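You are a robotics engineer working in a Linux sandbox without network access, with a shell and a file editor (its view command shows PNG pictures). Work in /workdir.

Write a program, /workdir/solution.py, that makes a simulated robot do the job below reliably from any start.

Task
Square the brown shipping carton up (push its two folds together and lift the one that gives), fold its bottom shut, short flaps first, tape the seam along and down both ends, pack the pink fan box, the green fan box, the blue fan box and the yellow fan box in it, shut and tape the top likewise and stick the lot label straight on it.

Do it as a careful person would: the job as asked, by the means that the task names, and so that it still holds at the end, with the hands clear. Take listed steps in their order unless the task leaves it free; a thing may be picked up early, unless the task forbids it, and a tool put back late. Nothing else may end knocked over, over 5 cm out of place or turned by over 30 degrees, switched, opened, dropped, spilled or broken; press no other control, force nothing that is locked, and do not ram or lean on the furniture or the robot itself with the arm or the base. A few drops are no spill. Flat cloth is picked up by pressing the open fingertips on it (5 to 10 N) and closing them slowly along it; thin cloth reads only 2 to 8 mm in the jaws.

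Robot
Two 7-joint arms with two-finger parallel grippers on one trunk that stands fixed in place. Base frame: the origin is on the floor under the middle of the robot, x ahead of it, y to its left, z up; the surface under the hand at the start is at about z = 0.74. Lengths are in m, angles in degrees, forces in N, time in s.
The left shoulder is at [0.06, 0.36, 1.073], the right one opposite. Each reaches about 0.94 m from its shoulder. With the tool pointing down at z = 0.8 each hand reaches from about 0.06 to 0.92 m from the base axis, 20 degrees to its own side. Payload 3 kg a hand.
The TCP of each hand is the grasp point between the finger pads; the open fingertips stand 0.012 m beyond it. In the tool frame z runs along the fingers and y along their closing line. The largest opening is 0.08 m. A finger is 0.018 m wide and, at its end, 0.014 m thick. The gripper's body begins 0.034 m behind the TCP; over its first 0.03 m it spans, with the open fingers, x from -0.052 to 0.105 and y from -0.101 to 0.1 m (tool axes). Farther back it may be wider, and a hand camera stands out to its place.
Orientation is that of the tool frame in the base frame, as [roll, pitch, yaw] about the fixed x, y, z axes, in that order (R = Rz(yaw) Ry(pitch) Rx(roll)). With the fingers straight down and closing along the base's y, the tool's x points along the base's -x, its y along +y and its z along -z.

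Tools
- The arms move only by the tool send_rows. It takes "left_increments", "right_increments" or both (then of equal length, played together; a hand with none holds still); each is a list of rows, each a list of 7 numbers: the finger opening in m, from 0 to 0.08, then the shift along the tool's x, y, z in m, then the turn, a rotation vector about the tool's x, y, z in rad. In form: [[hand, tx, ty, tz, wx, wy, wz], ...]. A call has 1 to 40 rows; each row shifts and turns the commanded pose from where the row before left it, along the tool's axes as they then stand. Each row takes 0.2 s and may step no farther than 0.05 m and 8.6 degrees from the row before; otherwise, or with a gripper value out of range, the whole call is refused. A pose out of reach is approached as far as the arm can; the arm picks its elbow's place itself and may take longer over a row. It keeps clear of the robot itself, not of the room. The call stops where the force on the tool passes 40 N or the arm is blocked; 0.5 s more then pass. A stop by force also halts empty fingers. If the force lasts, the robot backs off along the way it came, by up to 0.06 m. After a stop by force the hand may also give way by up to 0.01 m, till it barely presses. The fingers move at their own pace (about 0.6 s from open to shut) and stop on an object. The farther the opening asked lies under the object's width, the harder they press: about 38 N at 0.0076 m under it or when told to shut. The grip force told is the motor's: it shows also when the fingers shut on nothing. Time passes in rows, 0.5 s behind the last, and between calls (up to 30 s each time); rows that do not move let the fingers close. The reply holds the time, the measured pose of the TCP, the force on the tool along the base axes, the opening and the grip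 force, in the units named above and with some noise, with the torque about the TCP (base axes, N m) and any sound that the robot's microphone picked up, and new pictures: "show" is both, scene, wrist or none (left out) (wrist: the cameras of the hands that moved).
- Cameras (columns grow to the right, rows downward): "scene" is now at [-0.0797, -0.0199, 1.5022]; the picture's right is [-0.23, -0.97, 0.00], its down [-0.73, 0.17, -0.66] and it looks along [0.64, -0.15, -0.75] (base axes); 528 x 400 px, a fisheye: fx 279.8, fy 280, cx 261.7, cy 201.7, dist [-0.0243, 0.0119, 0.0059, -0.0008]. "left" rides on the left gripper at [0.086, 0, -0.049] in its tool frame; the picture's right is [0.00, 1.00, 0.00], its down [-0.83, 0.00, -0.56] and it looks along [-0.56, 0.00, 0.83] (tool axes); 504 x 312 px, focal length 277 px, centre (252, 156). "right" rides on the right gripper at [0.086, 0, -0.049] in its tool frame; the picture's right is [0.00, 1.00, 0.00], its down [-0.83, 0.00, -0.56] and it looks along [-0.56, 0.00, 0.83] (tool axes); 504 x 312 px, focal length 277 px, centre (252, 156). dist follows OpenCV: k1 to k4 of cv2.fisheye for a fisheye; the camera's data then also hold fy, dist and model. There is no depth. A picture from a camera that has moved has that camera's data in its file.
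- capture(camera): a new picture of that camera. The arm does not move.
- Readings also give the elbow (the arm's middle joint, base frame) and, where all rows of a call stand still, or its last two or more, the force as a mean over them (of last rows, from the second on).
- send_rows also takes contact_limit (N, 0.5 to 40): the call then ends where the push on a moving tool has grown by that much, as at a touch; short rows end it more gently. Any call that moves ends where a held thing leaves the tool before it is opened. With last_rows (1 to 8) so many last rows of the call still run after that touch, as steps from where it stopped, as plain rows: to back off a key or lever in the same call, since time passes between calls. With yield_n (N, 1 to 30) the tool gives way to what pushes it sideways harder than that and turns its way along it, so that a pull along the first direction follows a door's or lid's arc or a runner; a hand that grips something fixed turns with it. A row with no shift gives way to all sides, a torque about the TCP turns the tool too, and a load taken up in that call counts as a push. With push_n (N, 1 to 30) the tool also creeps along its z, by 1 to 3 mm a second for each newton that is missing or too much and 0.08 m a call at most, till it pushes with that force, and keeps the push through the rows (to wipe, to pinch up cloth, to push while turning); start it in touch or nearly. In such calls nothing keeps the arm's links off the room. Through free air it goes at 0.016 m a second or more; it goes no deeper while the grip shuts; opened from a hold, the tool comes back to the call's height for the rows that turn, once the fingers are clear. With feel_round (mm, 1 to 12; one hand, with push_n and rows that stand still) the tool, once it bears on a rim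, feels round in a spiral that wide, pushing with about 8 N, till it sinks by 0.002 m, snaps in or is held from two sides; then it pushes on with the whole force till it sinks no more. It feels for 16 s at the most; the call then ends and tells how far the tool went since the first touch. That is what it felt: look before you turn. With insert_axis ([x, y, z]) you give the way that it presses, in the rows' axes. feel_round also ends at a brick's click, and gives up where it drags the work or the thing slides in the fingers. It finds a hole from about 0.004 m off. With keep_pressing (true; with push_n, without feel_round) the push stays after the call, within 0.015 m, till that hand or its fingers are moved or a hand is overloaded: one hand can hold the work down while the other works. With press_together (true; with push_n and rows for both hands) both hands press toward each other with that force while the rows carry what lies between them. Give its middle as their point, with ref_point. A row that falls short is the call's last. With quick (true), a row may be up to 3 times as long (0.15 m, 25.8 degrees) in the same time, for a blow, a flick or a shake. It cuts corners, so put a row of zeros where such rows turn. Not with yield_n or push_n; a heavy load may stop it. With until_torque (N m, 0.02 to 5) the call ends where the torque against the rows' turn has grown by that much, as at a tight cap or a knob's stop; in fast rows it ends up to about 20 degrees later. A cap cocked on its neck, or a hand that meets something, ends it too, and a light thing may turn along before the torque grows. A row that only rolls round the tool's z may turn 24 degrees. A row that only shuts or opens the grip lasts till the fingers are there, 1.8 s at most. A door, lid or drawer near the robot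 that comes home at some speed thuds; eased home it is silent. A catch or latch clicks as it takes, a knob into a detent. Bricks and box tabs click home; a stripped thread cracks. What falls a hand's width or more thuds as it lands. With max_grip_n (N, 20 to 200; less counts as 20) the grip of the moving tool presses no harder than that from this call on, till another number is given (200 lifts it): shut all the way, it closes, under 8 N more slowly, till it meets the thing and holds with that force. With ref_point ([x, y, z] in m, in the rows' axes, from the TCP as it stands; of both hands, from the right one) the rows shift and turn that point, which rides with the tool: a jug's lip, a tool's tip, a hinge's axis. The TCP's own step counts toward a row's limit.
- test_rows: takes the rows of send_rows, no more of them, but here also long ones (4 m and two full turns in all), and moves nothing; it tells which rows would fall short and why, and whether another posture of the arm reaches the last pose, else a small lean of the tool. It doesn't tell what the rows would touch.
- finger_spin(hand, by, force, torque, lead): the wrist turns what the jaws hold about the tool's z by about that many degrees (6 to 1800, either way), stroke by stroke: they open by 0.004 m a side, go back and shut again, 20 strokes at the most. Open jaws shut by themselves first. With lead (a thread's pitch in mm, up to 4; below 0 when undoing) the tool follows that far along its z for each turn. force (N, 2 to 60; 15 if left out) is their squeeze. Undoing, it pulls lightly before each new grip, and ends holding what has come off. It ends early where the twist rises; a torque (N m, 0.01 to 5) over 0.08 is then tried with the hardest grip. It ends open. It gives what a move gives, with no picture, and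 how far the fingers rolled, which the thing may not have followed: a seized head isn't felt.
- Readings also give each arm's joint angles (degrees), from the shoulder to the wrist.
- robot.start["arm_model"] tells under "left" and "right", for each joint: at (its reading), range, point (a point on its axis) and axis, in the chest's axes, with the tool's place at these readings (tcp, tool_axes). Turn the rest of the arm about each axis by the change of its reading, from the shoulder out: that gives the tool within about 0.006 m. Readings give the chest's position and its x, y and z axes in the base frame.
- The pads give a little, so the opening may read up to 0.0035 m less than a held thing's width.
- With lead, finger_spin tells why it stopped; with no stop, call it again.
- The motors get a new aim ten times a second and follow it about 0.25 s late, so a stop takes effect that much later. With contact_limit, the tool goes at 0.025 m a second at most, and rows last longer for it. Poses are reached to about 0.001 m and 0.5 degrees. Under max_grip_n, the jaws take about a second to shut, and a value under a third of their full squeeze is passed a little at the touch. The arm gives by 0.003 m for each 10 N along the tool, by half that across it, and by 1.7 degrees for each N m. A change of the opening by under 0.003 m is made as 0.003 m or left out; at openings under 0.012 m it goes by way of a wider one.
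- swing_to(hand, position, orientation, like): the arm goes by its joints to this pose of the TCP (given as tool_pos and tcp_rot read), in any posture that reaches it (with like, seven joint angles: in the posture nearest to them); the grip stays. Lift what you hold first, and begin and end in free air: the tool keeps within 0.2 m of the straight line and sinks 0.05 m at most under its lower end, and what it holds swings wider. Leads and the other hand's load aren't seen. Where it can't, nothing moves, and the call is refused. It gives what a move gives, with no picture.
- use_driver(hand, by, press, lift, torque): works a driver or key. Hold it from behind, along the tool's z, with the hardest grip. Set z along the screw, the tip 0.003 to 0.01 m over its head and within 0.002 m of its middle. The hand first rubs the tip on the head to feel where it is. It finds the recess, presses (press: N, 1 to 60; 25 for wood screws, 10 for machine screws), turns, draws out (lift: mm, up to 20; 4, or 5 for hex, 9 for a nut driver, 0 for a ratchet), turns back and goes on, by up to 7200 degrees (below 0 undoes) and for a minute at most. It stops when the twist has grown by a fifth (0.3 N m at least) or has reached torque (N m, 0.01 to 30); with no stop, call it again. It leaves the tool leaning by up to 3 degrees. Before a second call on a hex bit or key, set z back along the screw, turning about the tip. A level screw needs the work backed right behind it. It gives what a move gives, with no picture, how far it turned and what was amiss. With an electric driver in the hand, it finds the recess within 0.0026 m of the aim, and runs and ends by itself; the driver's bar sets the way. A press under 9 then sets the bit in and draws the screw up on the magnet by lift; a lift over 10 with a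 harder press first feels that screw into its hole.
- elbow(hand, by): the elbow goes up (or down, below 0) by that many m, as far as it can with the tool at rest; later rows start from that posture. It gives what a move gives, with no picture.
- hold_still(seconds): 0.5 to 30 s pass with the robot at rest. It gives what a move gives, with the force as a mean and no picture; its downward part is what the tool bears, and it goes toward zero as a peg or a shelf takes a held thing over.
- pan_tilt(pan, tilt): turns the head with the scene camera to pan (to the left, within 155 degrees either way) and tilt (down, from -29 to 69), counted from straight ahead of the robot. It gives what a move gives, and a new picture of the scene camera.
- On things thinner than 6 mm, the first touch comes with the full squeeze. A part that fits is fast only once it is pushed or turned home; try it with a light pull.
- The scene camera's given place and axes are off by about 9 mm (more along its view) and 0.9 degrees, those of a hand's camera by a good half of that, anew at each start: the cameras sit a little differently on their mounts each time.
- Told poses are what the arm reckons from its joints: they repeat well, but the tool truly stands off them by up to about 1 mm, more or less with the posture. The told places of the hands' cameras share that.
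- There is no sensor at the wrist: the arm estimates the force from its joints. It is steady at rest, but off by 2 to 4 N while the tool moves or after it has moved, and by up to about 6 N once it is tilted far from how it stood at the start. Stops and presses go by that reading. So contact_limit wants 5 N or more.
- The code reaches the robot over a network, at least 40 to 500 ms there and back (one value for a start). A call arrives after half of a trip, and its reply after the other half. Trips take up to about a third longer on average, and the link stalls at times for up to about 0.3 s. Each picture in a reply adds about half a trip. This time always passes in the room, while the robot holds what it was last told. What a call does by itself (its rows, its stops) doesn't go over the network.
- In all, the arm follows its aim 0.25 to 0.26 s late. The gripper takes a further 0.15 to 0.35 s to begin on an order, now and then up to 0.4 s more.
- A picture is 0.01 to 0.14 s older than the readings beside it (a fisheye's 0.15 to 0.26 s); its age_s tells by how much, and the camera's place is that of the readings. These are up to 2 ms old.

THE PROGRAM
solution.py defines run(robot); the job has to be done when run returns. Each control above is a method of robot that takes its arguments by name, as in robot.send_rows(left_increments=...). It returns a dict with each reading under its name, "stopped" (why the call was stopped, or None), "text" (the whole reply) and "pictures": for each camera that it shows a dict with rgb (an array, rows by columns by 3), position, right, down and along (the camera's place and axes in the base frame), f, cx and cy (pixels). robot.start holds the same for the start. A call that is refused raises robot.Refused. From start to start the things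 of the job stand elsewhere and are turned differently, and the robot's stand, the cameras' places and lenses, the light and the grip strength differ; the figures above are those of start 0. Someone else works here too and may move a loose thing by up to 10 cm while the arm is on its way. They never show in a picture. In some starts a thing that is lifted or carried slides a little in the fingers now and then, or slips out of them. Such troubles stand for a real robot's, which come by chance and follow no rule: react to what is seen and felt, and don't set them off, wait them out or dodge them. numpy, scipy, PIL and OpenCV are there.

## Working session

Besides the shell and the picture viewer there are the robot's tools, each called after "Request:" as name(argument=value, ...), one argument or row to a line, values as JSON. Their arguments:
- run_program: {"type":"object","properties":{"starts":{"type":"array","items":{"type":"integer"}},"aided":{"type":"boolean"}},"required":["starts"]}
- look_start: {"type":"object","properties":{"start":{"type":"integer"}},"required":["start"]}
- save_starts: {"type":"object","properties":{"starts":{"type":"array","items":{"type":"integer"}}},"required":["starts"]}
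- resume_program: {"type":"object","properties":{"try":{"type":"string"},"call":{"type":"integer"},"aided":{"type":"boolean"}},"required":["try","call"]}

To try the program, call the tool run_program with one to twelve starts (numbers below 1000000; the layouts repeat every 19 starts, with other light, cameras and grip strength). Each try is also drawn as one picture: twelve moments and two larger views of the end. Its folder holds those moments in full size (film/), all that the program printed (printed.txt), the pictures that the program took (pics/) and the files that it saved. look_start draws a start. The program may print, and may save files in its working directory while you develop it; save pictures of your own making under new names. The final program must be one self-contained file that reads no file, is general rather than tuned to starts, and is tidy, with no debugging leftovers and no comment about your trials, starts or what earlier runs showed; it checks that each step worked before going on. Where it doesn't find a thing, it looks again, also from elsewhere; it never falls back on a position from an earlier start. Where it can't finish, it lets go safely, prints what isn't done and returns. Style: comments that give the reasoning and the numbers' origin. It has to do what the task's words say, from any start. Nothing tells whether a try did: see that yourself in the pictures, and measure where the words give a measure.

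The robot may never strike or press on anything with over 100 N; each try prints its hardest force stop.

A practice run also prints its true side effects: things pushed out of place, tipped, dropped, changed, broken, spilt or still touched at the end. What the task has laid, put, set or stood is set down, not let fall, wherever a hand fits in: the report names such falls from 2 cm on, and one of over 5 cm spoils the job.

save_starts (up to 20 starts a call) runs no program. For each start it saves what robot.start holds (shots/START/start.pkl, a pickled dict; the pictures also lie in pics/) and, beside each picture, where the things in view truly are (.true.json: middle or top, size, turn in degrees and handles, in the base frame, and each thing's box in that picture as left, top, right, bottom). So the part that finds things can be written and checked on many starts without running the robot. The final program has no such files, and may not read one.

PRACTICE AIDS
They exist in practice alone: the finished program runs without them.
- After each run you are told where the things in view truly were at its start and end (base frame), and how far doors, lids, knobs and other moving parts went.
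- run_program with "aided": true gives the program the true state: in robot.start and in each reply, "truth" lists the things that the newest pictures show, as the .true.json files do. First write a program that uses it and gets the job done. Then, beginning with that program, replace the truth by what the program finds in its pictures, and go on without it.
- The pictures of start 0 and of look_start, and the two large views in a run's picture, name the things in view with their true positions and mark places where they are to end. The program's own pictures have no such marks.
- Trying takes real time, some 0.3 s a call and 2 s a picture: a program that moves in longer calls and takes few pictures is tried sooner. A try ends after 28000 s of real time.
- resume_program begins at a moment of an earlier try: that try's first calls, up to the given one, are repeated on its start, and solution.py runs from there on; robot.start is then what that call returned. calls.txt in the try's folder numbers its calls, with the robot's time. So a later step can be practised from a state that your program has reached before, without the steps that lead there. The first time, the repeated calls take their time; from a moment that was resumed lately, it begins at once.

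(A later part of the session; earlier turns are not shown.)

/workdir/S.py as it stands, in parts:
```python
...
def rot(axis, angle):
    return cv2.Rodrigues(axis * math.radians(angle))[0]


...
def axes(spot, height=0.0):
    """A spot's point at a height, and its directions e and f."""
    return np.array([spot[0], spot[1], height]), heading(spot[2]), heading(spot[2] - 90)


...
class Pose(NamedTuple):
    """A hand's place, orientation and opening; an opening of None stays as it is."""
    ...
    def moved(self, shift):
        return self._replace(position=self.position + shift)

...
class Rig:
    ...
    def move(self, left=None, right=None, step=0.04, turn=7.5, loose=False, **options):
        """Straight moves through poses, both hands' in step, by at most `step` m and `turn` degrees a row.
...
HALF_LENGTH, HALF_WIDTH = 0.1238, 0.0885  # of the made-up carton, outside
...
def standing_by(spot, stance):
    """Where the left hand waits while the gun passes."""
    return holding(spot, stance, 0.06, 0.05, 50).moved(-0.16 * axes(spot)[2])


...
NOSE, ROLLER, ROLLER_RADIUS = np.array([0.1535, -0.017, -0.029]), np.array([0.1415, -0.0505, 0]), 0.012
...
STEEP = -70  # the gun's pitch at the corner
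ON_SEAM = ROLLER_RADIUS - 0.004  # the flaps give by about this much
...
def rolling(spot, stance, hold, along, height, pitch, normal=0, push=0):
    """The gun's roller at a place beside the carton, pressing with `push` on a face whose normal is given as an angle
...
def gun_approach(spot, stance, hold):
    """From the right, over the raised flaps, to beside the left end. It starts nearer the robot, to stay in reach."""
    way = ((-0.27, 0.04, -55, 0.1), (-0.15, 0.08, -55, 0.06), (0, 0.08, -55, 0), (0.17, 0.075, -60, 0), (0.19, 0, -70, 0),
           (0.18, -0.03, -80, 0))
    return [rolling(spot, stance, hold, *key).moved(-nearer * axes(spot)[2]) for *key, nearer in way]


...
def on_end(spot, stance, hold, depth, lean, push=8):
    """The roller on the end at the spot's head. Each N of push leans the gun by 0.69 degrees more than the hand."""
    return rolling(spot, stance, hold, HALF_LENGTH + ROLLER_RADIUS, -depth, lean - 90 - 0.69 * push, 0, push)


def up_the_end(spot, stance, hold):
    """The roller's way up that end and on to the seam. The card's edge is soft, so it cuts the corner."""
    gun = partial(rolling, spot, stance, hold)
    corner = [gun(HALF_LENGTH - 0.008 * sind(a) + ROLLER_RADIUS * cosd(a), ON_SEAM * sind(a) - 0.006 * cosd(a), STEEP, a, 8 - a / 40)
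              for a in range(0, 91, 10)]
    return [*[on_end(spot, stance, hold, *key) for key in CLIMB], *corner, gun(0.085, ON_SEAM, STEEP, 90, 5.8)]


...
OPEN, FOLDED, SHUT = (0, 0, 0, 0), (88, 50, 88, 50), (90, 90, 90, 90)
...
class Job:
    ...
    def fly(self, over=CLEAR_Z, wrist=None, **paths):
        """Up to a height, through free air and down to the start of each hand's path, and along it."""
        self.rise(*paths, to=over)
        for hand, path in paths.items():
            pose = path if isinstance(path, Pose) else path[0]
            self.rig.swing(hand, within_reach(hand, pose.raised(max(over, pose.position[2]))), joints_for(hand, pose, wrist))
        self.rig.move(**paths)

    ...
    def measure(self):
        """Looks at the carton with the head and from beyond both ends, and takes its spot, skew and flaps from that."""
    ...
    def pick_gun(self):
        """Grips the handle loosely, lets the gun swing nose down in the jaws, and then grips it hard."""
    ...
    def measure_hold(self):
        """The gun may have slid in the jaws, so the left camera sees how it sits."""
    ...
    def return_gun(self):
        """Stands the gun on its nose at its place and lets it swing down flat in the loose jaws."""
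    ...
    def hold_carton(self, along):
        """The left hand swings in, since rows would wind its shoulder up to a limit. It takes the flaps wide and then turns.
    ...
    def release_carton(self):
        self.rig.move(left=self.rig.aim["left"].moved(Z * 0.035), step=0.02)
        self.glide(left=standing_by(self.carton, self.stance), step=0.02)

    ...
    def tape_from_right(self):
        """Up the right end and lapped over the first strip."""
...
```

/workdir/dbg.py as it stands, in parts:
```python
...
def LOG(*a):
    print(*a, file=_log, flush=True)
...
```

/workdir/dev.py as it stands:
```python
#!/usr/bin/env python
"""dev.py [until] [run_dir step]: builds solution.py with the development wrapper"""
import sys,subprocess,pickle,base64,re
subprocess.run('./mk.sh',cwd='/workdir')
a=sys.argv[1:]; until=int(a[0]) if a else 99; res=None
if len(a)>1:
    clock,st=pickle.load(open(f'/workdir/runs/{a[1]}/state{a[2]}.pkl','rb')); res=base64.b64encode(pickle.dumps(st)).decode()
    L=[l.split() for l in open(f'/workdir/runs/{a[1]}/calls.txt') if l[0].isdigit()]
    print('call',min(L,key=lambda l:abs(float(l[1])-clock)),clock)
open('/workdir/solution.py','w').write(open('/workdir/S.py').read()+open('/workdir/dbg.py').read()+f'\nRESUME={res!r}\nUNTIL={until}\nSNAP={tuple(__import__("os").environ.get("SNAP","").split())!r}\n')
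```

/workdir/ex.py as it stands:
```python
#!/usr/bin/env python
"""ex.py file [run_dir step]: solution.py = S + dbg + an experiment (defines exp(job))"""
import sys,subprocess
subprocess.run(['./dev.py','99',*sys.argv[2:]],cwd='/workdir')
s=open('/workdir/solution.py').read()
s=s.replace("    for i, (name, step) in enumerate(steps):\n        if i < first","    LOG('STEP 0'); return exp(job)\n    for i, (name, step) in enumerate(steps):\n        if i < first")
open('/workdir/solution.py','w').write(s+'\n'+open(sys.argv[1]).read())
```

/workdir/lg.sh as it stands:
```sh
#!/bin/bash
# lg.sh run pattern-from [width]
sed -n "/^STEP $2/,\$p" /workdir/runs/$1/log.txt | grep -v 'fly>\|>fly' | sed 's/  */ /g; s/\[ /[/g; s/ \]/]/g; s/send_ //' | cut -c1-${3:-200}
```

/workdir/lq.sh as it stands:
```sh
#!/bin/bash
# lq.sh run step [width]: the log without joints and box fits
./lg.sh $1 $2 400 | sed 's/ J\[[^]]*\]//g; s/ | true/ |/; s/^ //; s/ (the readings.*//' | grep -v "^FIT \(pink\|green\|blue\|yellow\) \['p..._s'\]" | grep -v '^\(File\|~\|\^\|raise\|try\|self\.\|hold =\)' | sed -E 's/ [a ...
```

```bash
cd /workdir; cat src/b_vision.py; cat off.py
```

```text
# ---------------------------------------------------------------- pictures
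# Hue, its tolerance and the least saturation of each colour, after the grey table has been made neutral.

COLOURS = {"card": (28, 10, 0.25), "gun": (15, 23, 0.62), "pink": (-18, 12, 0.2), "green": (139, 25, 0.18),
           "blue": (-152, 20, 0.22), "yellow": (49, 9, 0.33)}


def brightness_and_chroma(rgb):
    r, g, b = np.moveaxis(rgb, -1, 0)
    return (r + g + b) / 3, (r - (g + b) / 2) + 0.866j * (g - b)


class Camera:
    """What is learned about a camera: its colour cast and how it really sits on its mount."""

    def __init__(self, name):
        self.cast = None
        self.error = np.zeros(6)  # shift (m) and rotation vector (rad), in the camera's own axes
        self.spread = np.repeat([0.009, 0.016] if name == "scene" else [0.005, 0.009], 3)


class Picture:
    def __init__(self, camera, data, spheres=()):
        self.camera, self.data = camera, data
        self.told_axes = Rotation.from_matrix(np.column_stack([data["right"], data["down"], data["along"]]))
        rgb = cv2.GaussianBlur(data["rgb"].astype(np.float32), (0, 0), 0.7)
        bright, chroma = brightness_and_chroma(rgb)
        grey = (abs(chroma) < 0.2 * bright) & (bright > 40) & (bright < 230)
        if camera.cast is None:
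            camera.cast = np.median(rgb[grey] / bright[grey][:, None], 0)
        self.bright, self.chroma = brightness_and_chroma(rgb / camera.cast)
        self.clear = np.ones(bright.shape, np.uint8)
        self.hide(spheres)
        # Light and dark are judged against the table within the arms' reach.
        ahead = grid((0, 0, 0), np.arange(0.5, 0.76, 0.01), np.arange(-0.6, 0.26, 0.01), TABLE)
        levels = self.sample(bright, ahead)[self.sample(grey * self.clear, ahead) > 0.99]
        self.grey_level = float(np.median(levels if len(levels) > 100 else bright))

    def pose(self):
        error = self.camera.error
        return (self.data["position"] + self.told_axes.apply(error[:3]),
                (self.told_axes * Rotation.from_rotvec(error[3:])).as_matrix())

    def project(self, points):
        position, R = self.pose()
        x, y, z = np.moveaxis((points - position) @ R, -1, 0)
        d = self.data
        if d.get("model") == "fisheye":
            radius = np.maximum(np.hypot(x, y), 1e-9)
            angle = np.arctan2(radius, z)
            scale = angle * np.polyval([*d["dist"][::-1], 1], angle ** 2) / radius
        else:
            scale = 1 / np.maximum(z, 0.005)
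        return np.stack([d["cx"] + d["f"] * x * scale, d["cy"] + d.get("fy", d["f"]) * y * scale], -1)

    def hide(self, spheres):
        """Marks what the robot's spheres cover, with a seam of a quarter of their radius."""
        position, R = self.pose()
        circle = np.array([heading(a) for a in range(0, 360, 30)])
        for *centre, radius in spheres:
            sight = centre - position
            if np.linalg.norm(sight) > 2 * radius and unit(sight) @ R[:, 2] > 0.3:
                rim = centre + (1.25 * radius + 0.003) * circle @ frame(unit(sight), Z + 0.3 * X).T
                cv2.fillConvexPoly(self.clear, np.int32(self.project(rim)), 0)

    def mask(self, colour):
        if colour in COLOURS:
            hue, tolerance, saturation = COLOURS[colour]
            turned = self.chroma * np.exp(-1j * math.radians(hue))
            return (abs(np.angle(turned, deg=True)) < tolerance) & (turned.real > saturation * self.bright + 2)
        low, high = {"dark": (0, 0.55), "table": (0.6, 1.4), "white": (1.5, 99)}[colour]
        level = self.bright / self.grey_level
        return (level > low) & (level < high) & (abs(self.chroma) < 0.2 * self.bright + 12 * (colour == "dark"))

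    def signal(self, colour):
        """How much of a colour a pixel holds. It is linear in the pixel, so a blurred edge lies at half height."""
        if colour == "white":
            return self.bright
        hue, tolerance, _ = COLOURS[colour]
        turned = self.chroma * np.exp(-1j * math.radians(hue))
        off_hue = np.maximum(abs(turned.imag) - sind(tolerance) * turned.real, 0)
        return np.maximum(turned.real - 4 * off_hue, 0)

    def silhouette(self, quads):
        rims = quads[:, :, None] + (np.roll(quads, -1, 1) - quads)[:, :, None] * np.arange(3)[:, None] / 3
        image = np.zeros(self.clear.shape, np.uint8)
        for rim in np.int32(np.round(self.project(rims.reshape(len(quads), -1, 3)) * 8)):
            cv2.fillPoly(image, [rim], 1, shift=3)
        return image

    def sample(self, image, points):
        return pixels(image, self.project(points))


def pixels(image, uv):
    flat = np.float32(uv).reshape(-1, uv.shape[-2], 2)
    return cv2.remap(np.float32(image), flat, None, cv2.INTER_LINEAR).reshape(uv.shape[:-1])


# ---------------------------------------------------------------- fitting shapes to pictures

class Thing:
    """A shape of known size: `shape(values)` gives its quads. The first three values are mostly its spot."""

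    def __init__(self, colour, shape, values=(0, 0, 0), spread=(0.05, 0.05, 20)):
        self.colour, self.shape = colour, shape
        self.values, self.spread = np.array(values, float), np.array(spread, float)
        self.match, self.evidence = 0.0, 0

    @property
    def spot(self):
        return self.values[:3].copy()

    def quads(self):
        return self.shape(self.values)


def outline(thing, picture, reach):
    """Looks for the thing's edge across its modelled outline, up to `reach` (m) to either side.

    Gives the number of outline points in view, and for those where an edge was found: their place in the model
    (corner, next corner, share of the way), the outward direction and the edge's pixel.
    """
    corners = thing.quads()
    first = np.arange(corners.size // 3)
    second = np.roll(first.reshape(-1, 4), -1, 1).ravel()
    silhouette, corners = picture.silhouette(corners), corners.reshape(-1, 3)
    _, once = np.unique(np.round(corners[first] + corners[second], 5), axis=0, return_index=True)
    counts = np.ceil(np.linalg.norm(corners[first] - corners[second], axis=1)[once] / 0.008).astype(int)
    first, second = np.repeat(first[once], counts), np.repeat(second[once], counts)
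    share = np.concatenate([(np.arange(n) + 0.5) / n for n in counts if n])[:, None]
    points = corners[first] * (1 - share) + corners[second] * share
    uv = picture.project(points)
    along = picture.project(points + 0.01 * (corners[second] - corners[first])) - uv
    normal = along[:, ::-1] * [1, -1] / (np.linalg.norm(along, axis=1, keepdims=True) + 1e-9)
    sides = pixels(silhouette, uv[:, None] + normal[:, None] * [[-1.8], [1.8]])
    normal *= np.sign(sides[:, :1] - sides[:, 1:])
    in_view = pixels(picture.clear, uv[:, None] + normal[:, None] * [[-4], [4]]).min(1) > 0.99
    keep = np.flatnonzero((abs(sides[:, 0] - sides[:, 1]) > 0.9) & in_view)
    if not len(keep):
        return 0, None
    span = max(2.0, reach * picture.data["f"] / np.linalg.norm(points[keep].mean(0) - picture.data["position"]))
    steps = np.arange(-math.ceil(span) - 3, math.ceil(span) + 3.1, 0.5)
    line = uv[keep, None] + normal[keep, None] * steps[:, None]
    profile = pixels(picture.signal(thing.colour), line)
    inside, outside = profile[:, :-12], profile[:, 12:]
    is_edge = ((pixels(picture.mask(thing.colour), line)[:, 2:-10] > 0.5) & (pixels(picture.clear, line)[:, 12:] > 0.99)
               & (outside < (0.75 if thing.colour == "white" else 0.4) * inside))
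    strength = (profile[:, 4:-8] - profile[:, 8:-4]) * is_edge * (1 - 0.5 * (steps[6:-6] / steps[-1]) ** 2)
    best = strength.argmax(1)
    found = (strength.max(1) > 3) & (best > 0) & (best < strength.shape[1] - 1)
    # The edge is the centroid of the fall within 2.5 pixels of its steepest place.
    window = best[:, None] + np.arange(1, 12)
    fall = np.maximum(-np.diff(np.take_along_axis(profile, window, 1)), 0) ** 2 + 1e-9
    offset = ((steps[window[:, :-1]] + 0.25) * fall).sum(1) / fall.sum(1)
    seen, keep = len(keep), keep[found]
    edge = uv[keep] + normal[keep] * offset[found, None]
    return seen, (first[keep], second[keep], share[keep], normal[keep], edge)


def fit(things, pictures, reaches=(0.02, 0.008, 0.004), cameras=()):
    """Moves the things, and the given cameras on their mounts, till the outlines lie on the pictures' edges.

    Afterwards a thing's `match` is the share of its outline in view that lies on an edge.
    """
    parts = [thing.values for thing in things] + [camera.error for camera in cameras]
    spread = np.concatenate([owner.spread for owner in (*things, *cameras)])
    expected = np.concatenate([thing.values for thing in things] + [np.zeros(6) for _ in cameras])

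    def misses(thing, views):
        corners, result = thing.quads().reshape(-1, 3), [np.zeros(0)]
        for picture, (_, edges) in zip(pictures, views):
            if edges:
                first, second, share, normal, edge = edges
                uv = picture.project(corners[first] * (1 - share) + corners[second] * share)
                result.append(((uv - edge) * normal).sum(1))
        return np.concatenate(result)

    def residuals(scaled, scale):
        values = expected + scaled * spread
        for part, new in zip(parts, np.split(values, np.cumsum([len(part) for part in parts])[:-1])):
            part[:] = new
        miss = np.concatenate([misses(thing, views) for thing, views in zip(things, outlines)])
        return np.concatenate([np.sign(miss) * np.sqrt(np.log1p((miss / scale) ** 2)) * scale, scaled])

    for reach in reaches:
        outlines = [[outline(thing, picture, reach) for picture in pictures] for thing in things]
        scale = max(0.7, 150 * reach)  # pixels beyond which an edge is taken for a stray one
        start = (np.concatenate(parts) - expected) / spread
        residuals(least_squares(residuals, start, args=(scale,), max_nfev=12, ftol=1e-4).x, scale)
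    for thing, views in zip(things, outlines):
        # An edge counts within 1.7 pixels, or within 0.0015 m from close up.
        sharpness = max(picture.data["f"] / np.linalg.norm(thing.quads().mean((0, 1)) - picture.data["position"]) for picture in pictures)
        thing.evidence = int((abs(misses(thing, views)) < max(1.7, 0.0015 * sharpness)).sum())
        thing.match = thing.evidence / max(1, sum(seen for seen, _ in views))


def search(thing, pictures, guesses, steps=(0.02, 0.02, 10), mask=None, within=1):
    """From the best of some guesses, climbs to the values whose silhouettes cover most of the thing's colour."""
    gains = [np.where(picture.mask(thing.colour) if mask is None else mask, 1, -0.6).astype(np.float32) * (picture.clear * within)
             for picture in pictures]

    def score(values):
        quads = thing.shape(values)
        return sum(cv2.sumElems(cv2.copyTo(gain, picture.silhouette(quads)))[0] for picture, gain in zip(pictures, gains))

    def completed(guess):
        return np.concatenate([guess, thing.values[len(guess):]])

    best = max((completed(guess) for guess in guesses), key=score)
    moves = np.array([step * move for step, move in zip(steps, np.eye(len(best))) if step])
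    for size in (1, 0.5, 0.25):
        for _ in range(12):
            better = max([best, *(best + moves * size), *(best - moves * size)], key=score)
            if better is best:
                break
            best = better
    thing.values[:] = best
from S import *
import pickle,glob,json
np.set_printoptions(precision=4, suppress=True, linewidth=200)
def start_pics(s):
    st=pickle.load(open(f'/workdir/shots/{s}/start.pkl','rb'))
    sp=np.concatenate([arm_spheres(h,st[h+'_joint angles']) for h in HANDS]+[hand_spheres(np.array(st[h+'_tool_pos']),down(0),0.08) for h in HANDS])
    return {n:Picture(Camera(n),d,sp) for n,d in st['pictures'].items()}
def run_pics(d,cams=None,sel='*'):
    cams=cams or {n:Camera(n) for n in('scene','left','right')}; out=[]
    for f in sorted(glob.glob(f'{d}/p{sel}_*.pkl')):
        k=pickle.load(open(f,'rb')); sp=np.concatenate([arm_spheres(h,k['joints'][h]) for h in HANDS]+[hand_spheres(*k['pose'][h]) for h in HANDS])
        p=Picture(cams[k['name']],k['data'],sp); p.k=k; p.tag=f.split('/')[-1][:-4]; t=k['truth'] or []
        p.truth={x['name']:x for x in (t['things'] if isinstance(t,dict) else t)}; out.append(p)
    return out,cams
def draw(p,things,sc=2,extra=(),crop=None,edges=True):
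    im=cv2.resize(p.data['rgb'][:,:,::-1],None,fx=sc,fy=sc,interpolation=cv2.INTER_CUBIC)
    cl=cv2.resize(p.clear,None,fx=sc,fy=sc,interpolation=cv2.INTER_NEAREST); im[cl==0]=im[cl==0]*0.6
    T=lambda uv:np.int32(((uv+0.5)*sc-0.5)*8)
    for t in things:
        for q in t.quads():
            r=(q[:,None]+(np.roll(q,-1,0)-q)[:,None]*np.arange(4)[:,None]/4).reshape(-1,3); cv2.polylines(im,[T(p.project(r))],True,(255,255,0),1,cv2.LINE_AA,3)
        if edges and t.colour!='dark':
            n,E=outline(t,p,0.006)
            if E:
                for uv in E[4]: cv2.circle(im,tuple(int(v) for v in T(uv)),8,(0,0,255),-1,cv2.LINE_AA,3)
    for P in extra: cv2.polylines(im,[T(p.project(P))],False,(0,255,0),1,cv2.LINE_AA,3)
    if crop: im=im[int(crop[1]*sc):int(crop[3]*sc),int(crop[0]*sc):int(crop[2]*sc)]
    cv2.putText(im,getattr(p,'tag',''),(3,14),0,0.5,(0,255,255),1)
    return im
def mont(ims,cols,out='/workdir/v/a.png'):
    H=max(i.shape[0] for i in ims);W=max(i.shape[1] for i in ims); rows=-(-len(ims)//cols); M=np.zeros((rows*H,cols*W,3),np.uint8)
    for k,i in enumerate(ims): M[k//cols*H:k//cols*H+i.shape[0],k%cols*W:k%cols*W+i.shape[1]]=i
    cv2.imwrite(out,M)
def load(run,*nums):
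    """pictures by number, with the cameras as they were known then"""
    out=[]
    for n in nums:
        f=glob.glob(f'/workdir/runs/{run}/p{n:03d}_*.pkl')[0]; k=pickle.load(open(f,'rb'))
        c=Camera(k['name']); c.cast,c.error=k['cams'][k['name']]
        sp=np.concatenate([arm_spheres(h,k['joints'][h]) for h in HANDS]+[hand_spheres(*k['pose'][h]) for h in HANDS])
        p=Picture(c,k['data'],sp); p.k=k; p.tag=f.split('/')[-1][:-4]; t=k['truth'] or []
        p.truth={x['name']:x for x in (t['things'] if isinstance(t,dict) else t)}; out.append(p)
    return out
```

```bash
cd /workdir; ./lq.sh 086_start19 0 200 | tail -45; echo; ./lq.sh 085_start32 5 180 | head -60; cat runs/085_start32/printed.txt | tail -20
```

```text
STEP 5 tape the bottom 382.4 cpu 13 carton [0.5058 -0.1807 85.5996] work [0.498 -0.18 85.]
394.6 sight_gun:1781 R [0.466 -0.603 0.92] F[2 1 -2] o0.050 
FIT gun ['p039_r', 'p040_s'] [0.5811 -0.5665 9.6018] m0.92 n239 | [0.58, -0.566, 0.769] 10.0 0 
398.0 sight_gun:1781 R [0.464 -0.603 0.815] F[0 2 -1] o0.050 
FIT gun ['p041_r', 'p042_s'] [0.5804 -0.566 9.704] m0.91 n118 | [0.58, -0.566, 0.769] 10.0 0 
401.6 pick_gun:1800 R [0.464 -0.603 0.768] F[0 -1 -1] o0.050 
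403.8 pick_gun:1801 R [0.464 -0.603 0.768] F[0 -1 0] o0.022 G22 
411.1 pick_gun:1803 R [0.674 -0.568 1.007] F[-2 0 -7] o0.022 
413.0 pick_gun:1804 R [0.674 -0.568 1.007] F[-1 0 -7] o0.022 G22 
414.7 tape:1899 R [0.674 -0.568 1.067] F[1 1 -7] o0.022 
418.2 measure_hold:1813 R [0.376 -0.564 1.202] F[0 1 -7] o0.022 
422.7 measure_hold:1816 L [0.399 -0.167 1.348] F[-1 1 1] o0.080 R [0.361 -0.383 1.273] F[1 2 -6] o0.022 
425.7 measure_hold:1818 L [0.52 0.008 1.146] F[-1 1 1] o0.080 R [0.376 -0.564 1.203] F[0 2 -4] o0.022 
FIT gun ['p043_l'] [82.0881 -0.1251 0.0036] m0.53 n65 | [0.363, -0.297, 1.18] 86.0 88 TRUEHOLD 82.6 -0.1252 0.0033
436.2 tape_from_left:1875 R [0.524 -0.014 1.167] F[0 3 -5] o0.022 
444.8 hold_carton:1854 L [0.5 -0.257 0.943] F[0 -4 22] o0.080 
446.1 start_strip:1864 R [0.523 -0.011 1.147] F[-1 3 -5] o0.022 
449.6 start_strip:1866 R [0.52 -0.062 1.149] F[2 7 -4] o0.023 
450.5 start_strip:1866 R [0.519 -0.062 1.149] F[1 7 -5] o0.023 
451.4 start_strip:1866 R [0.52 -0.062 1.15] F[1 6 -5] o0.024 
452.2 start_strip:1866 R [0.52 -0.062 1.15] F[1 6 -5] o0.024 
453.1 start_strip:1866 R [0.52 -0.061 1.151] F[1 5 -5] o0.024 
454.0 start_strip:1866 R [0.52 -0.061 1.152] F[2 5 -4] o0.025 
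462.7 start_strip:1869 R [0.513 -0.15 1.196] F[1 4 0] o0.024 rip 
463.8 start_strip:1869 R [0.512 -0.158 1.197] F[0 2 1] o0.024 
464.9 release_carton:1857 L [0.499 -0.254 0.965] F[-1 0 0] o0.080 
467.8 glide:1357 L [0.35 -0.116 1.004] F[0 -1 -1] o0.080 
475.7 tape_from_left:1878 R [0.49 -0.427 1.169] F[1 4 0] o0.023 snap 
478.8 tape_from_left:1879 R [0.486 -0.475 1.248] F[1 1 -6] o0.022 
486.3 tape_from_right:1887 R [0.49 -0.346 1.197] F[0 2 -6] o0.022 
495.6 hold_carton:1854 L [0.51 -0.123 0.943] F[0 2 24] o0.080 
497.7 start_strip:1864 R [0.489 -0.35 1.149] F[1 2 -4] o0.022 
501.2 start_strip:1866 R [0.494 -0.298 1.149] F[0 -3 -6] o0.022 
502.1 start_strip:1866 R [0.493 -0.299 1.149] F[0 -2 -6] o0.023 
502.9 start_strip:1866 R [0.493 -0.298 1.15] F[0 -2 -6] o0.023 
503.8 start_strip:1866 R [0.494 -0.298 1.151] F[1 -1 -6] o0.024 
504.7 start_strip:1866 R [0.493 -0.299 1.152] F[0 -2 -6] o0.024 
505.6 start_strip:1866 R [0.493 -0.299 1.152] F[-1 -1 -6] o0.024 
514.3 start_strip:1869 R [0.5 -0.21 1.196] F[1 -4 -4] o0.023 rip 
515.4 start_strip:1869 R [0.501 -0.203 1.196] F[0 -4 -4] o0.024 
516.5 release_carton:1857 L [0.509 -0.12 0.966] F[-1 -1 2] o0.080 
519.0 glide:1357 L [0.349 -0.118 1.005] F[0 0 1] o0.080 rip 
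522.3 tape_from_right:1889 R [0.502 -0.205 1.291] F[1 1 -6] o0.022 
529.8 tape_from_right:1890 R [0.496 -0.37 1.258] F[0 1 -5] o0.022 
532.5 measure_hold:1813 R [0.379 -0.567 1.208] F[0 2 -4] o0.022 
534.3 glide:1357 L [0.348 -0.118 1.101] F[-2 -1 0] o0.080 
542.4 measure_hold:1816 L [0.399 -0.166 1.347] F[-1 1 1] o0.080 R [0.361 -0.381 1.273] F[2 2 -6] o0.022 
545.4 measure_hold:1818 L [0.521 0.008 1.146] F[-1 0 1] o0.080 R [0.38 -0.567 1.208] F[2 3 -5] o0.022 
FIT gun ['p044_l'] [79.5874 -0.1341 0.0052] m0.56 n71 | [0.368, -0.291, 1.172] 82.0 86 TRUEHOLD 80.2 -0.1344 0.0044
548.7 return_gun:1829 R [0.655 -0.572 1.053] F[1 0 -3] o0.022 
551.2 return_gun:1831 R [0.656 -0.572 1.021] F[1 0 -4] o0.022 
553.1 return_gun:1832 R [0.656 -0.572 1.02] F[1 0 -5] o0.022 G22 
560.4 return_gun:1833 R [0.453 -0.607 0.779] F[0 0 4] o0.022 
563.5 return_gun:1834 R [0.453 -0.606 0.78] F[1 2 -1] o0.050 G0 
566.0 glide:1357 R [0.452 -0.606 1.102] F[0 1 -3] o0.050 
FIT card ['p045_s', 'p046_l', 'p047_r'] [0.4938 -0.1201 95.0837 -1.3065 87.5548 51.1007 90. 54.8451] m0.88 n621 | [0.407, -0.129, 0.876] -85.0 90 bbf=53.1 bw=89.7 fbf=49.5 ftf=1.0 
582.6 sight_gun:1781 R [0.466 -0.603 0.92] F[2 2 -1] o0.050 
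FIT gun ['p048_r', 'p049_s'] [0.5784 -0.569 9.1535] m0.91 n243 | [0.577, -0.569, 0.769] 9.0 0 
586.1 sight_gun:1781 R [0.463 -0.605 0.815] F[2 -1 1] o0.050 
FIT gun ['p050_r', 'p051_s'] [0.5778 -0.5688 9.2694] m0.89 n118 | [0.577, -0.569, 0.769] 9.0 0 
Trying again because the tape does not stick.
Trying again because the tape does not stick.
Trying again because a move ended early (stopped in row 1 (left hand): the arm was blocked; the commanded pose is now the measured one).
TROUBLE in 5 tape the bottom : the tape does not sticksed: can't read /workdir/runs/086_start19/log.txt: No such file or directory
```

```bash
cd /workdir; cat > x9.py <<'E'
def yawed(spot, stance, hold, depth, lean, push, yaw):
    middle, e, f = axes(spot)
    pose = on_end(spot, stance, hold, depth, lean, push)
    pivot = middle + e * (HALF_LENGTH + ROLLER_RADIUS) + f * 0.024
    R = rot(Z, -yaw)
    return Pose(pivot + R @ (pose.position - pivot), R @ pose.R, 0.0)
def exp(job):
    rig=job.rig; job.pick_gun()
    rig.move(right=rig.aim["right"].moved(Z * 0.06), step=0.015)
    job.measure_hold(); job.fly(left=standing_by(job.carton, job.stance), wrist=-175)
    def sweep(spot):
        held=(spot,job.stance,job.hold); gun=partial(rolling,*held)
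        rig.move(right=gun(0.17,-0.05,-83),step=0.008)
        for depth,al,yaw in ((0.048,18,6),(0.048,23,10),(0.048,28,15)):
          for push in (4,7,9,11):
            LOG('TRY',depth,al,yaw,push)
            rig.move(right=yawed(*held,depth,al,push,yaw),step=0.004)
            if 'rip' in rig.readings['heard']: break
          else: continue
          break
        for d,y in ((0.03,0.5),(0.022,0.3),(0.012,0)):
            rig.move(right=yawed(*held,d,max(al,25),8,yaw*y),step=0.004)
        rig.move(right=up_the_end(*held)[5:],step=0.004); job.release_carton()
    def taps(spot):
        held=(spot,job.stance,job.hold); gun=partial(rolling,*held)
        rig.move(right=gun(0.17,-0.05,-83),step=0.008)
        for depth,al in ((0.047,13),(0.03,19),(0.012,24)):
          for a,b in ((0,8),(-3,9),(-4,11)):
            LOG('TAP',depth,al,a,b)
            base=on_end(*held,depth,al,8); e=axes(spot)[1]
            rig.move(right=base.moved(e*0.0032*(8-a)),step=0.008)
            rig.move(right=base.moved(e*0.0032*(8-b)),step=0.05)
            if 'rip' in rig.readings['heard']: break
        rig.move(right=up_the_end(*held)[5:],step=0.004); job.release_carton()
    gun = partial(rolling, job.carton, job.stance, job.hold)
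    rig.move(right=gun_approach(job.carton, job.stance, job.hold), step=0.03)
    job.hold_carton(-0.075); sweep(job.carton)
    way = np.linspace((0.085, STEEP), (-0.114, -55), 10)[1:]
    for along,pitch in way: rig.move(right=gun(along, ON_SEAM, pitch, 90, 5.8), step=0.008)
    rig.move(right=gun(-0.17, 0.08, -55), step=0.008); job.flaps=SHUT
    job.measure_hold();job.fly(left=standing_by(job.carton, job.stance), wrist=-175)
    rig.move(right=rolling(job.carton,job.stance,job.hold,-0.17, 0.08, -55), step=0.02)
    job.start_strip=lambda spot,at:(job.hold_carton(at),taps(spot))
    job.tape_from_right(); job.measure_hold(); job.return_gun(); job.measure()
E
./ex.py x9.py 085_start19 5
```

```text
call ['137', '319.7', 's', 'send_rows'] 319.7
```

Request:
resume_program(
  try="085_start19",
  call=137,
  aided=true,
)

```text
start 19: the program crashed; ended at 469 s after 71 calls; force stops 1, the hardest at 40 N; side effects: pk gun is still touched; picture: runs/089_start19/film.png
truly, at the start (base frame, m): brown shipping carton middle [0.519, -0.296, 0.742], turned -88.0 degrees; pink fan box middle [0.613, -0.118, 0.759], turned -167.0 degrees; brown shipping carton inside top [0.474, -0.298, 0.828], turned -88.0 degrees; green fan box middle [0.51, -0.023, 0.759], turned 9.0 degrees; blue fan box middle [0.646, 0.09, 0.759], turned 178.0 degrees; yellow fan box middle [0.855, 0.087, 0.759], turned -49.0 degrees; lot label middle [0.762, -0.162, 0.815], turned -75.0 degrees; brown shipping carton back wall middle [0.526, -0.466, 0.752], turned to 178.0 degrees (shut 90.0, open 0.0); brown shipping carton back top flap middle [0.62, -0.462, 0.752], turned to 0.0 degrees (shut 90.0, open 0.0); brown shipping carton front top flap middle [0.612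, -0.292, 0.742], turned to 0.0 degrees (shut 90.0, open 0.0); brown shipping carton left top flap middle [0.607, -0.257, 0.749], turned to 0.0 degrees (shut 90.0, open 0.0); brown shipping carton left wall middle [0.517, -0.261, 0.749], turned to 2.0 degrees (shut 90.0, open 0.0); brown shipping carton back bottom flap middle [0.432, -0.47, 0.752], turned to 0.0 degrees (shut 90.0, open 0.0); brown shipping carton front bottom flap middle [0.425, -0.3, 0.742], turned to 0.0 degrees (shut 90.0, open 0.0); brown shipping carton left bottom flap middle [0.427, -0.265, 0.749], turned to 0.0 degrees (shut 90.0, open 0.0); label feeder middle [0.787, -0.156, 0.777], turned -75.0 degrees
truly, at the end (base frame, m): brown shipping carton middle [0.458, -0.463, 0.876], turned -101.0 degrees; pink fan box middle [0.599, 0.199, 0.759], turned -180.0 degrees; brown shipping carton inside top [0.543, -0.479, 0.921], turned -101.0 degrees; green fan box middle [0.479, 0.052, 0.759], turned 90.0 degrees; lot label middle [0.762, -0.162, 0.815], turned -75.0 degrees; red tape gun middle [0.453, -0.382, 1.081], turned -140.0 degrees; brown shipping carton left wall middle [0.567, -0.358, 0.876], turned to 91.2 degrees (shut 90.0, open 0.0); brown shipping carton left bottom flap middle [0.56, -0.4, 0.922], turned to 91.4 degrees (shut 90.0, open 0.0); brown shipping carton left top flap middle [0.567, -0.359, 0.787], turned to 1.3 degrees (shut 90.0, open 0.0); brown shipping carton front bottom flap middle [0.492, -0.469, 0.953], turned to 53.5 degrees (shut 90.0, open 0.0); label feeder middle [0.787, -0.156, 0.777], turned -75.0 degrees; brown shipping carton back bottom flap middle [0.601, -0.486, 0.959], turned to 42.5 degrees (shut 90.0, open 0.0); brown shipping carton right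 bottom flap middle [0.528, -0.554, 0.922], turned to 91.5 degrees (shut 90.0, open 0.0); brown shipping carton back wall middle [0.63, -0.492, 0.876], turned to 88.8 degrees (shut 90.0, open 0.0); brown shipping carton front top flap middle [0.458, -0.463, 0.783], turned to -0.6 degrees (shut 90.0, open 0.0); brown shipping carton back top flap middle [0.628, -0.491, 0.783], turned to 1.9 degrees (shut 90.0, open 0.0)
truly, parts that move: brown shipping carton back wall turns from 90 (shut) to 0 (open) degrees: 178 at the start, 87.9 to 178 on the way, 88.8 at the end; brown shipping carton back top flap turns from 90 (shut) to 0 (open) degrees: 0 at the start, 0 to 1.9 on the way, 1.9 at the end; brown shipping carton front top flap turns from 90 (shut) to 0 (open) degrees: 0 at the start, -0.6 to 8.6 on the way, -0.6 at the end; brown shipping carton left top flap turns from 90 (shut) to 0 (open) degrees: 0 at the start, 0 to 1.3 on the way, 1.3 at the end; brown shipping carton left wall turns from 90 (shut) to 0 (open) degrees: 2 at the start, 2 to 91.4 on the way, 91.2 at the end; brown shipping carton back bottom flap turns from 90 (shut) to 0 (open) degrees: 0 at the start, 0 to 47.7 on the way, 42.5 at the end; brown shipping carton front bottom flap turns from 90 (shut) to 0 (open) degrees: 0 at the start, 0 to 90.4 on the way, 53.5 at the end; brown shipping carton left bottom flap turns from 90 (shut) to 0 (open) degrees: 0 at the start, 0 to 92.3 on the way, 91.4 at the end
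Traceback (most recent call last):
  File "solution.py", line 2136, in run
    LOG('STEP 0'); return exp(job)
                          ~~~^^^^^
  File "solution.py", line 2195, in exp
    job.tape_from_right(); job.measure_hold(); job.return_gun(); job.measure()
    ~~~~~~~~~~~~~~~~~~~^^
  File "solution.py", line 1888, in tape_from_right
    self.start_strip(turned, 0.06)
    ~~~~~~~~~~~~~~~~^^^^^^^^^^^^^^
  File "solution.py", line 2194, in <lambda>
    job.start_strip=lambda spot,at:(job.hold_carton(at),taps(spot))
                                                        ~~~~^^^^^^
  File "solution.py", line 2177, in taps
    rig.move(right=gun(0.17,-0.05,-83),step=0.008)
    ~~~~~~~~^^^^^^^^^^^^^^^^^^^^^^^^^^^^^^^^^^^^^^
  File "solution.py", line 528, in move
    raise next((kinds[words] for words in kinds if words in stop), Trouble)(f"a move ended early ({stop})")
<run_path>.Trouble: a move ended early (stopped in row 5 (right hand): the force on the tool passed its limit at 40 N (the readings are from after the stop); the commanded pose is now the measured one)
```

```bash
cd /workdir; ./lq.sh 089_start19 0 200 | tail -52
```

```text
372.0 exp:2187 R [0.596 -0.043 1.171] F[-2 1 -3] o0.022 
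380.8 hold_carton:1854 L [0.508 -0.271 0.943] F[0 1 19] o0.079 
382.8 sweep:2164 R [0.598 -0.041 1.15] F[0 0 -2] o0.022 
TRY 0.048 18 6 4
387.6 sweep:2168 R [0.564 -0.117 1.148] F[-1 1 -3] o0.022 
TRY 0.048 18 6 7
388.4 sweep:2168 R [0.565 -0.117 1.149] F[-1 0 -4] o0.022 
TRY 0.048 18 6 9
389.4 sweep:2168 R [0.564 -0.116 1.15] F[-1 -1 -3] o0.022 
TRY 0.048 18 6 11
390.2 sweep:2168 R [0.564 -0.116 1.15] F[-2 -1 -3] o0.022 
TRY 0.048 23 10 4
392.0 sweep:2168 R [0.55 -0.134 1.143] F[1 1 -3] o0.022 
TRY 0.048 23 10 7
392.9 sweep:2168 R [0.55 -0.134 1.144] F[0 1 -4] o0.022 
TRY 0.048 23 10 9
393.7 sweep:2168 R [0.551 -0.134 1.144] F[1 2 -3] o0.022 
TRY 0.048 23 10 11
394.5 sweep:2168 R [0.551 -0.133 1.145] F[1 0 -3] o0.022 
TRY 0.048 28 15 4
396.6 sweep:2168 R [0.533 -0.146 1.136] F[0 1 -4] o0.022 
TRY 0.048 28 15 7
397.4 sweep:2168 R [0.533 -0.146 1.137] F[0 0 -3] o0.022 
TRY 0.048 28 15 9
398.2 sweep:2168 R [0.533 -0.146 1.137] F[0 1 -3] o0.022 
TRY 0.048 28 15 11
399.0 sweep:2168 R [0.533 -0.147 1.138] F[0 0 -3] o0.022 
401.6 sweep:2173 R [0.542 -0.155 1.155] F[0 1 -4] o0.022 
402.8 sweep:2173 R [0.545 -0.158 1.163] F[1 0 -4] o0.022 
404.2 sweep:2173 R [0.553 -0.162 1.173] F[0 1 -3] o0.022 
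409.1 sweep:2174 R [0.546 -0.18 1.197] F[-1 1 -3] o0.022 
410.1 release_carton:1857 L [0.508 -0.267 0.965] F[-1 2 -2] o0.080 
413.0 glide:1357 L [0.402 -0.094 1.004] F[-1 -1 -1] o0.080 
414.4 exp:2190 R [0.535 -0.208 1.196] F[1 2 -2] o0.022 
416.0 exp:2190 R [0.525 -0.236 1.192] F[1 1 -3] o0.022 
417.4 exp:2190 R [0.514 -0.265 1.19] F[-1 2 -3] o0.022 
418.8 exp:2190 R [0.503 -0.293 1.188] F[-1 1 -4] o0.022 
420.2 exp:2190 R [0.493 -0.32 1.185] F[0 3 -1] o0.022 
421.6 exp:2190 R [0.482 -0.348 1.181] F[0 1 -2] o0.022 
423.1 exp:2190 R [0.472 -0.377 1.177] F[0 2 -2] o0.022 
424.6 exp:2190 R [0.462 -0.404 1.174] F[0 2 -4] o0.022 
426.0 exp:2190 R [0.45 -0.432 1.17] F[0 2 -3] o0.022 
429.1 exp:2191 R [0.433 -0.478 1.25] F[0 0 -3] o0.022 
431.0 measure_hold:1813 R [0.303 -0.536 1.21] F[1 2 -3] o0.022 
432.4 glide:1357 L [0.403 -0.094 1.1] F[-1 1 -3] o0.080 
440.0 measure_hold:1816 L [0.397 -0.165 1.347] F[0 -1 -1] o0.080 R [0.36 -0.384 1.276] F[-1 1 -3] o0.022 
443.0 measure_hold:1818 L [0.603 -0.022 1.145] F[-1 -1 -1] o0.080 R [0.304 -0.536 1.21] F[0 0 -4] o0.022 
FIT gun ['p005_l'] [68.7931 -0.1331 0.001] m0.40 n72 | [0.396, -0.298, 1.18] 63.0 77 TRUEHOLD 69.1 -0.1329 0.0008
451.8 exp:2193 R [0.431 -0.478 1.252] F[-1 0 -3] o0.022 
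459.2 tape_from_right:1887 R [0.477 -0.35 1.209] F[-1 1 7] o0.022 
467.2 hold_carton:1854 L [0.556 -0.142 0.931] F[-1 -1 0] o0.080 
468.7 taps:2177 R [0.476 -0.351 1.201] F[0 1 5] o0.022 STOP stopped in row 5 (right hand): the force on the tool passed its limit at 40 N
```

View /workdir/runs/089_start19/film.png

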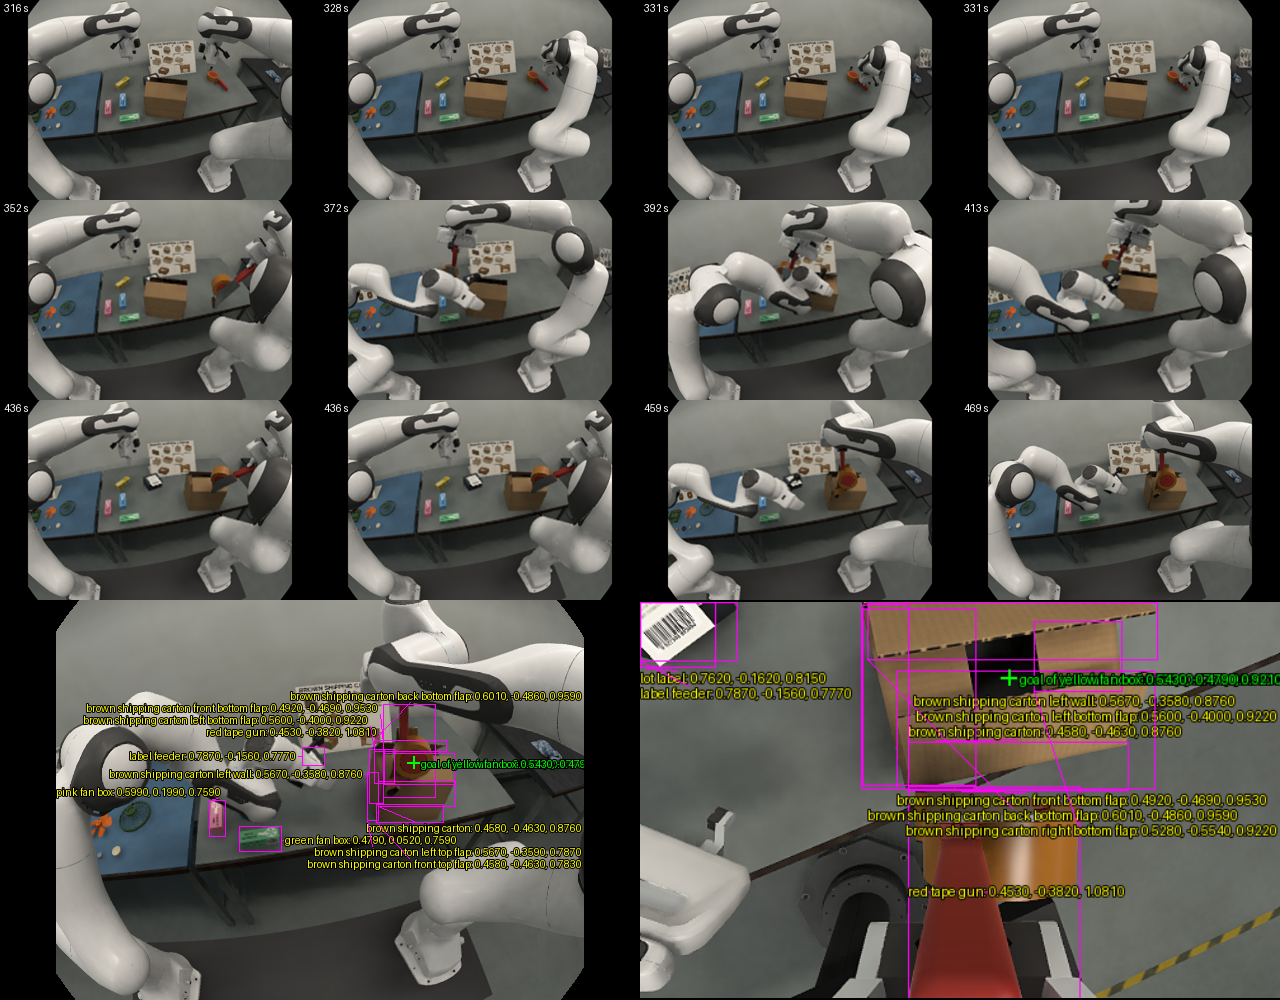

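```bash
cd /workdir; sed 's/  */ /g' runs/089_start19/log.txt | head -36 | cut -c1-230; grep "^STEP 5" runs/085_start19/log.txt
```

```text
STEP 0
 319.5 swing park>fly:1372 R [ 0.36 -0.581 1.16 ] F[-1 0 1] o0.080 J[-33 -34 -3 138 -2 76 -75] 
 320.3 send_ park>fly:1373 R [ 0.36 -0.58 1.16] F[-1 0 1] o0.080 J[-33 -34 -3 138 -2 76 -75] 
 322.7 swing sight_gun>fly:1372 R [ 0.618 -0.741 1.1 ] F[0 0 1] o0.080 J[-32 22 -2 84 1 74 -42] 
 326.7 send_ sight_gun>fly:1373 R [ 0.618 -0.742 0.92 ] F[0 0 1] o0.050 J[-32 31 -3 97 1 52 -42] 
 327.8 send_ pick_gun>sight_gun:1781 R [ 0.618 -0.742 0.92 ] F[-1 0 1] o0.050 J[-32 31 -3 97 1 52 -42] 
FIT gun ['p000_r', 'p001_s'] [ 0.7416 -0.713 7.4189] m0.93 n237 | true [0.74, -0.712, 0.769] 7.0 0 
 331.0 send_ pick_gun>sight_gun:1781 R [ 0.619 -0.747 0.815] F[0 0 1] o0.050 J[-33 42 -2 96 2 42 -43] 
FIT gun ['p002_r', 'p003_s'] [ 0.7408 -0.7124 8.12 ] m0.89 n120 | true [0.74, -0.712, 0.769] 7.0 0 
 334.3 send_ exp>pick_gun:1800 R [ 0.619 -0.748 0.768] F[0 0 1] o0.050 J[-33 48 -2 94 2 38 -44] 
 336.7 send_ exp>pick_gun:1801 R [ 0.618 -0.748 0.768] F[-2 1 1] o0.022 J[-33 48 -2 94 2 38 -44] G21 
 344.0 send_ exp>pick_gun:1803 R [ 0.8 -0.721 1. ] F[ 0 1 -4] o0.022 J[-31 48 5 61 10 54 -41] 
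 345.8 send_ exp>pick_gun:1804 R [ 0.8 -0.721 1.001] F[ 0 1 -3] o0.022 J[-31 48 5 61 10 54 -41] G23 
 347.4 send_ run>exp:2160 R [ 0.8 -0.721 1.061] F[ 0 1 -4] o0.022 J[-31 46 5 56 9 61 -40] 
 352.4 send_ exp>measure_hold:1813 R [ 0.304 -0.533 1.206] F[-1 0 -2] o0.022 J[-47 -35 -6 133 24 104 -31] 
 353.4 swing measure_hold>fly:1372 L [ 0.602 -0.022 1.146] F[-2 -1 -1] o0.080 J[ 26 18 9 84 5 76 -78] 
 354.3 send_ measure_hold>fly:1373 L [ 0.603 -0.021 1.146] F[-2 0 -1] o0.080 J[ 26 18 9 84 5 76 -78] 
 357.1 send_ exp>measure_hold:1816 L [ 0.398 -0.166 1.347] F[ 1 2 -2] o0.080 J[ 36 9 19 72 14 86 -50] R [ 0.361 -0.386 1.276] F[-1 1 -4] o0.022 J[-36 -36 6 124 32 113 -26] 
 360.3 send_ exp>measure_hold:1818 L [ 0.604 -0.021 1.145] F[-2 -1 0] o0.080 J[ 24 18 10 84 5 76 -78] R [ 0.304 -0.534 1.206] F[ 0 2 -3] o0.022 J[-48 -34 -5 132 24 104 -31] 
FIT gun ['p004_l'] [88.0046 -0.1304 0.0023] m0.58 n70 | true [0.352, -0.298, 1.179] 95.0 92 TRUEHOLD 88.8 -0.1301 0.0008
 364.1 swing exp>fly:1372 L [ 0.404 -0.094 1.1 ] F[1 2 0] o0.080 J[ -44 56 104 134 -83 43 -137] 
 366.6 send_ exp>fly:1373 L [ 0.404 -0.096 1.004] F[0 1 0] o0.080 J[ -38 55 90 135 -99 35 -126] 
 372.0 send_ run>exp:2187 R [ 0.596 -0.043 1.171] F[-2 1 -3] o0.022 J[-31 14 66 97 -6 70 56] 
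 375.2 swing hold_carton>fly:1372 L [ 0.51 -0.269 1.019] F[ 1 1 -2] o0.080 J[ 30 32 25 100 -24 12 -172] 
 376.0 send_ hold_carton>fly:1373 L [ 0.509 -0.268 1.019] F[ 1 0 -2] o0.080 J[ 31 32 25 100 -24 12 -171] 
 380.8 send_ exp>hold_carton:1854 L [ 0.508 -0.271 0.943] F[ 0 1 19] o0.079 J[ 53 37 -1 101 -24 1 -155] 
 382.8 send_ exp>sweep:2164 R [ 0.598 -0.041 1.15 ] F[ 0 0 -2] o0.022 J[-26 18 63 96 -11 71 59] 
TRY 0.048 18 6 4
 387.6 send_ exp>sweep:2168 R [ 0.564 -0.117 1.148] F[-1 1 -3] o0.022 J[-39 -12 58 116 24 62 35] 
TRY 0.048 18 6 7
 388.4 send_ exp>sweep:2168 R [ 0.565 -0.117 1.149] F[-1 0 -4] o0.022 J[-40 -10 59 115 22 64 37] 
TRY 0.048 18 6 9
 389.4 send_ exp>sweep:2168 R [ 0.564 -0.116 1.15 ] F[-1 -1 -3] o0.022 J[-40 -10 60 114 20 65 39] 
TRY 0.048 18 6 11
 390.2 send_ exp>sweep:2168 R [ 0.564 -0.116 1.15 ] F[-2 -1 -3] o0.022 J[-40 -9 60 114 18 65 40] 
TRY 0.048 23 10 4
STEP 5 tape the bottom 319.7 cpu 8 carton [ 0.5362 -0.1987 69.3937] work [ 0.528 -0.2   70.   ]
```

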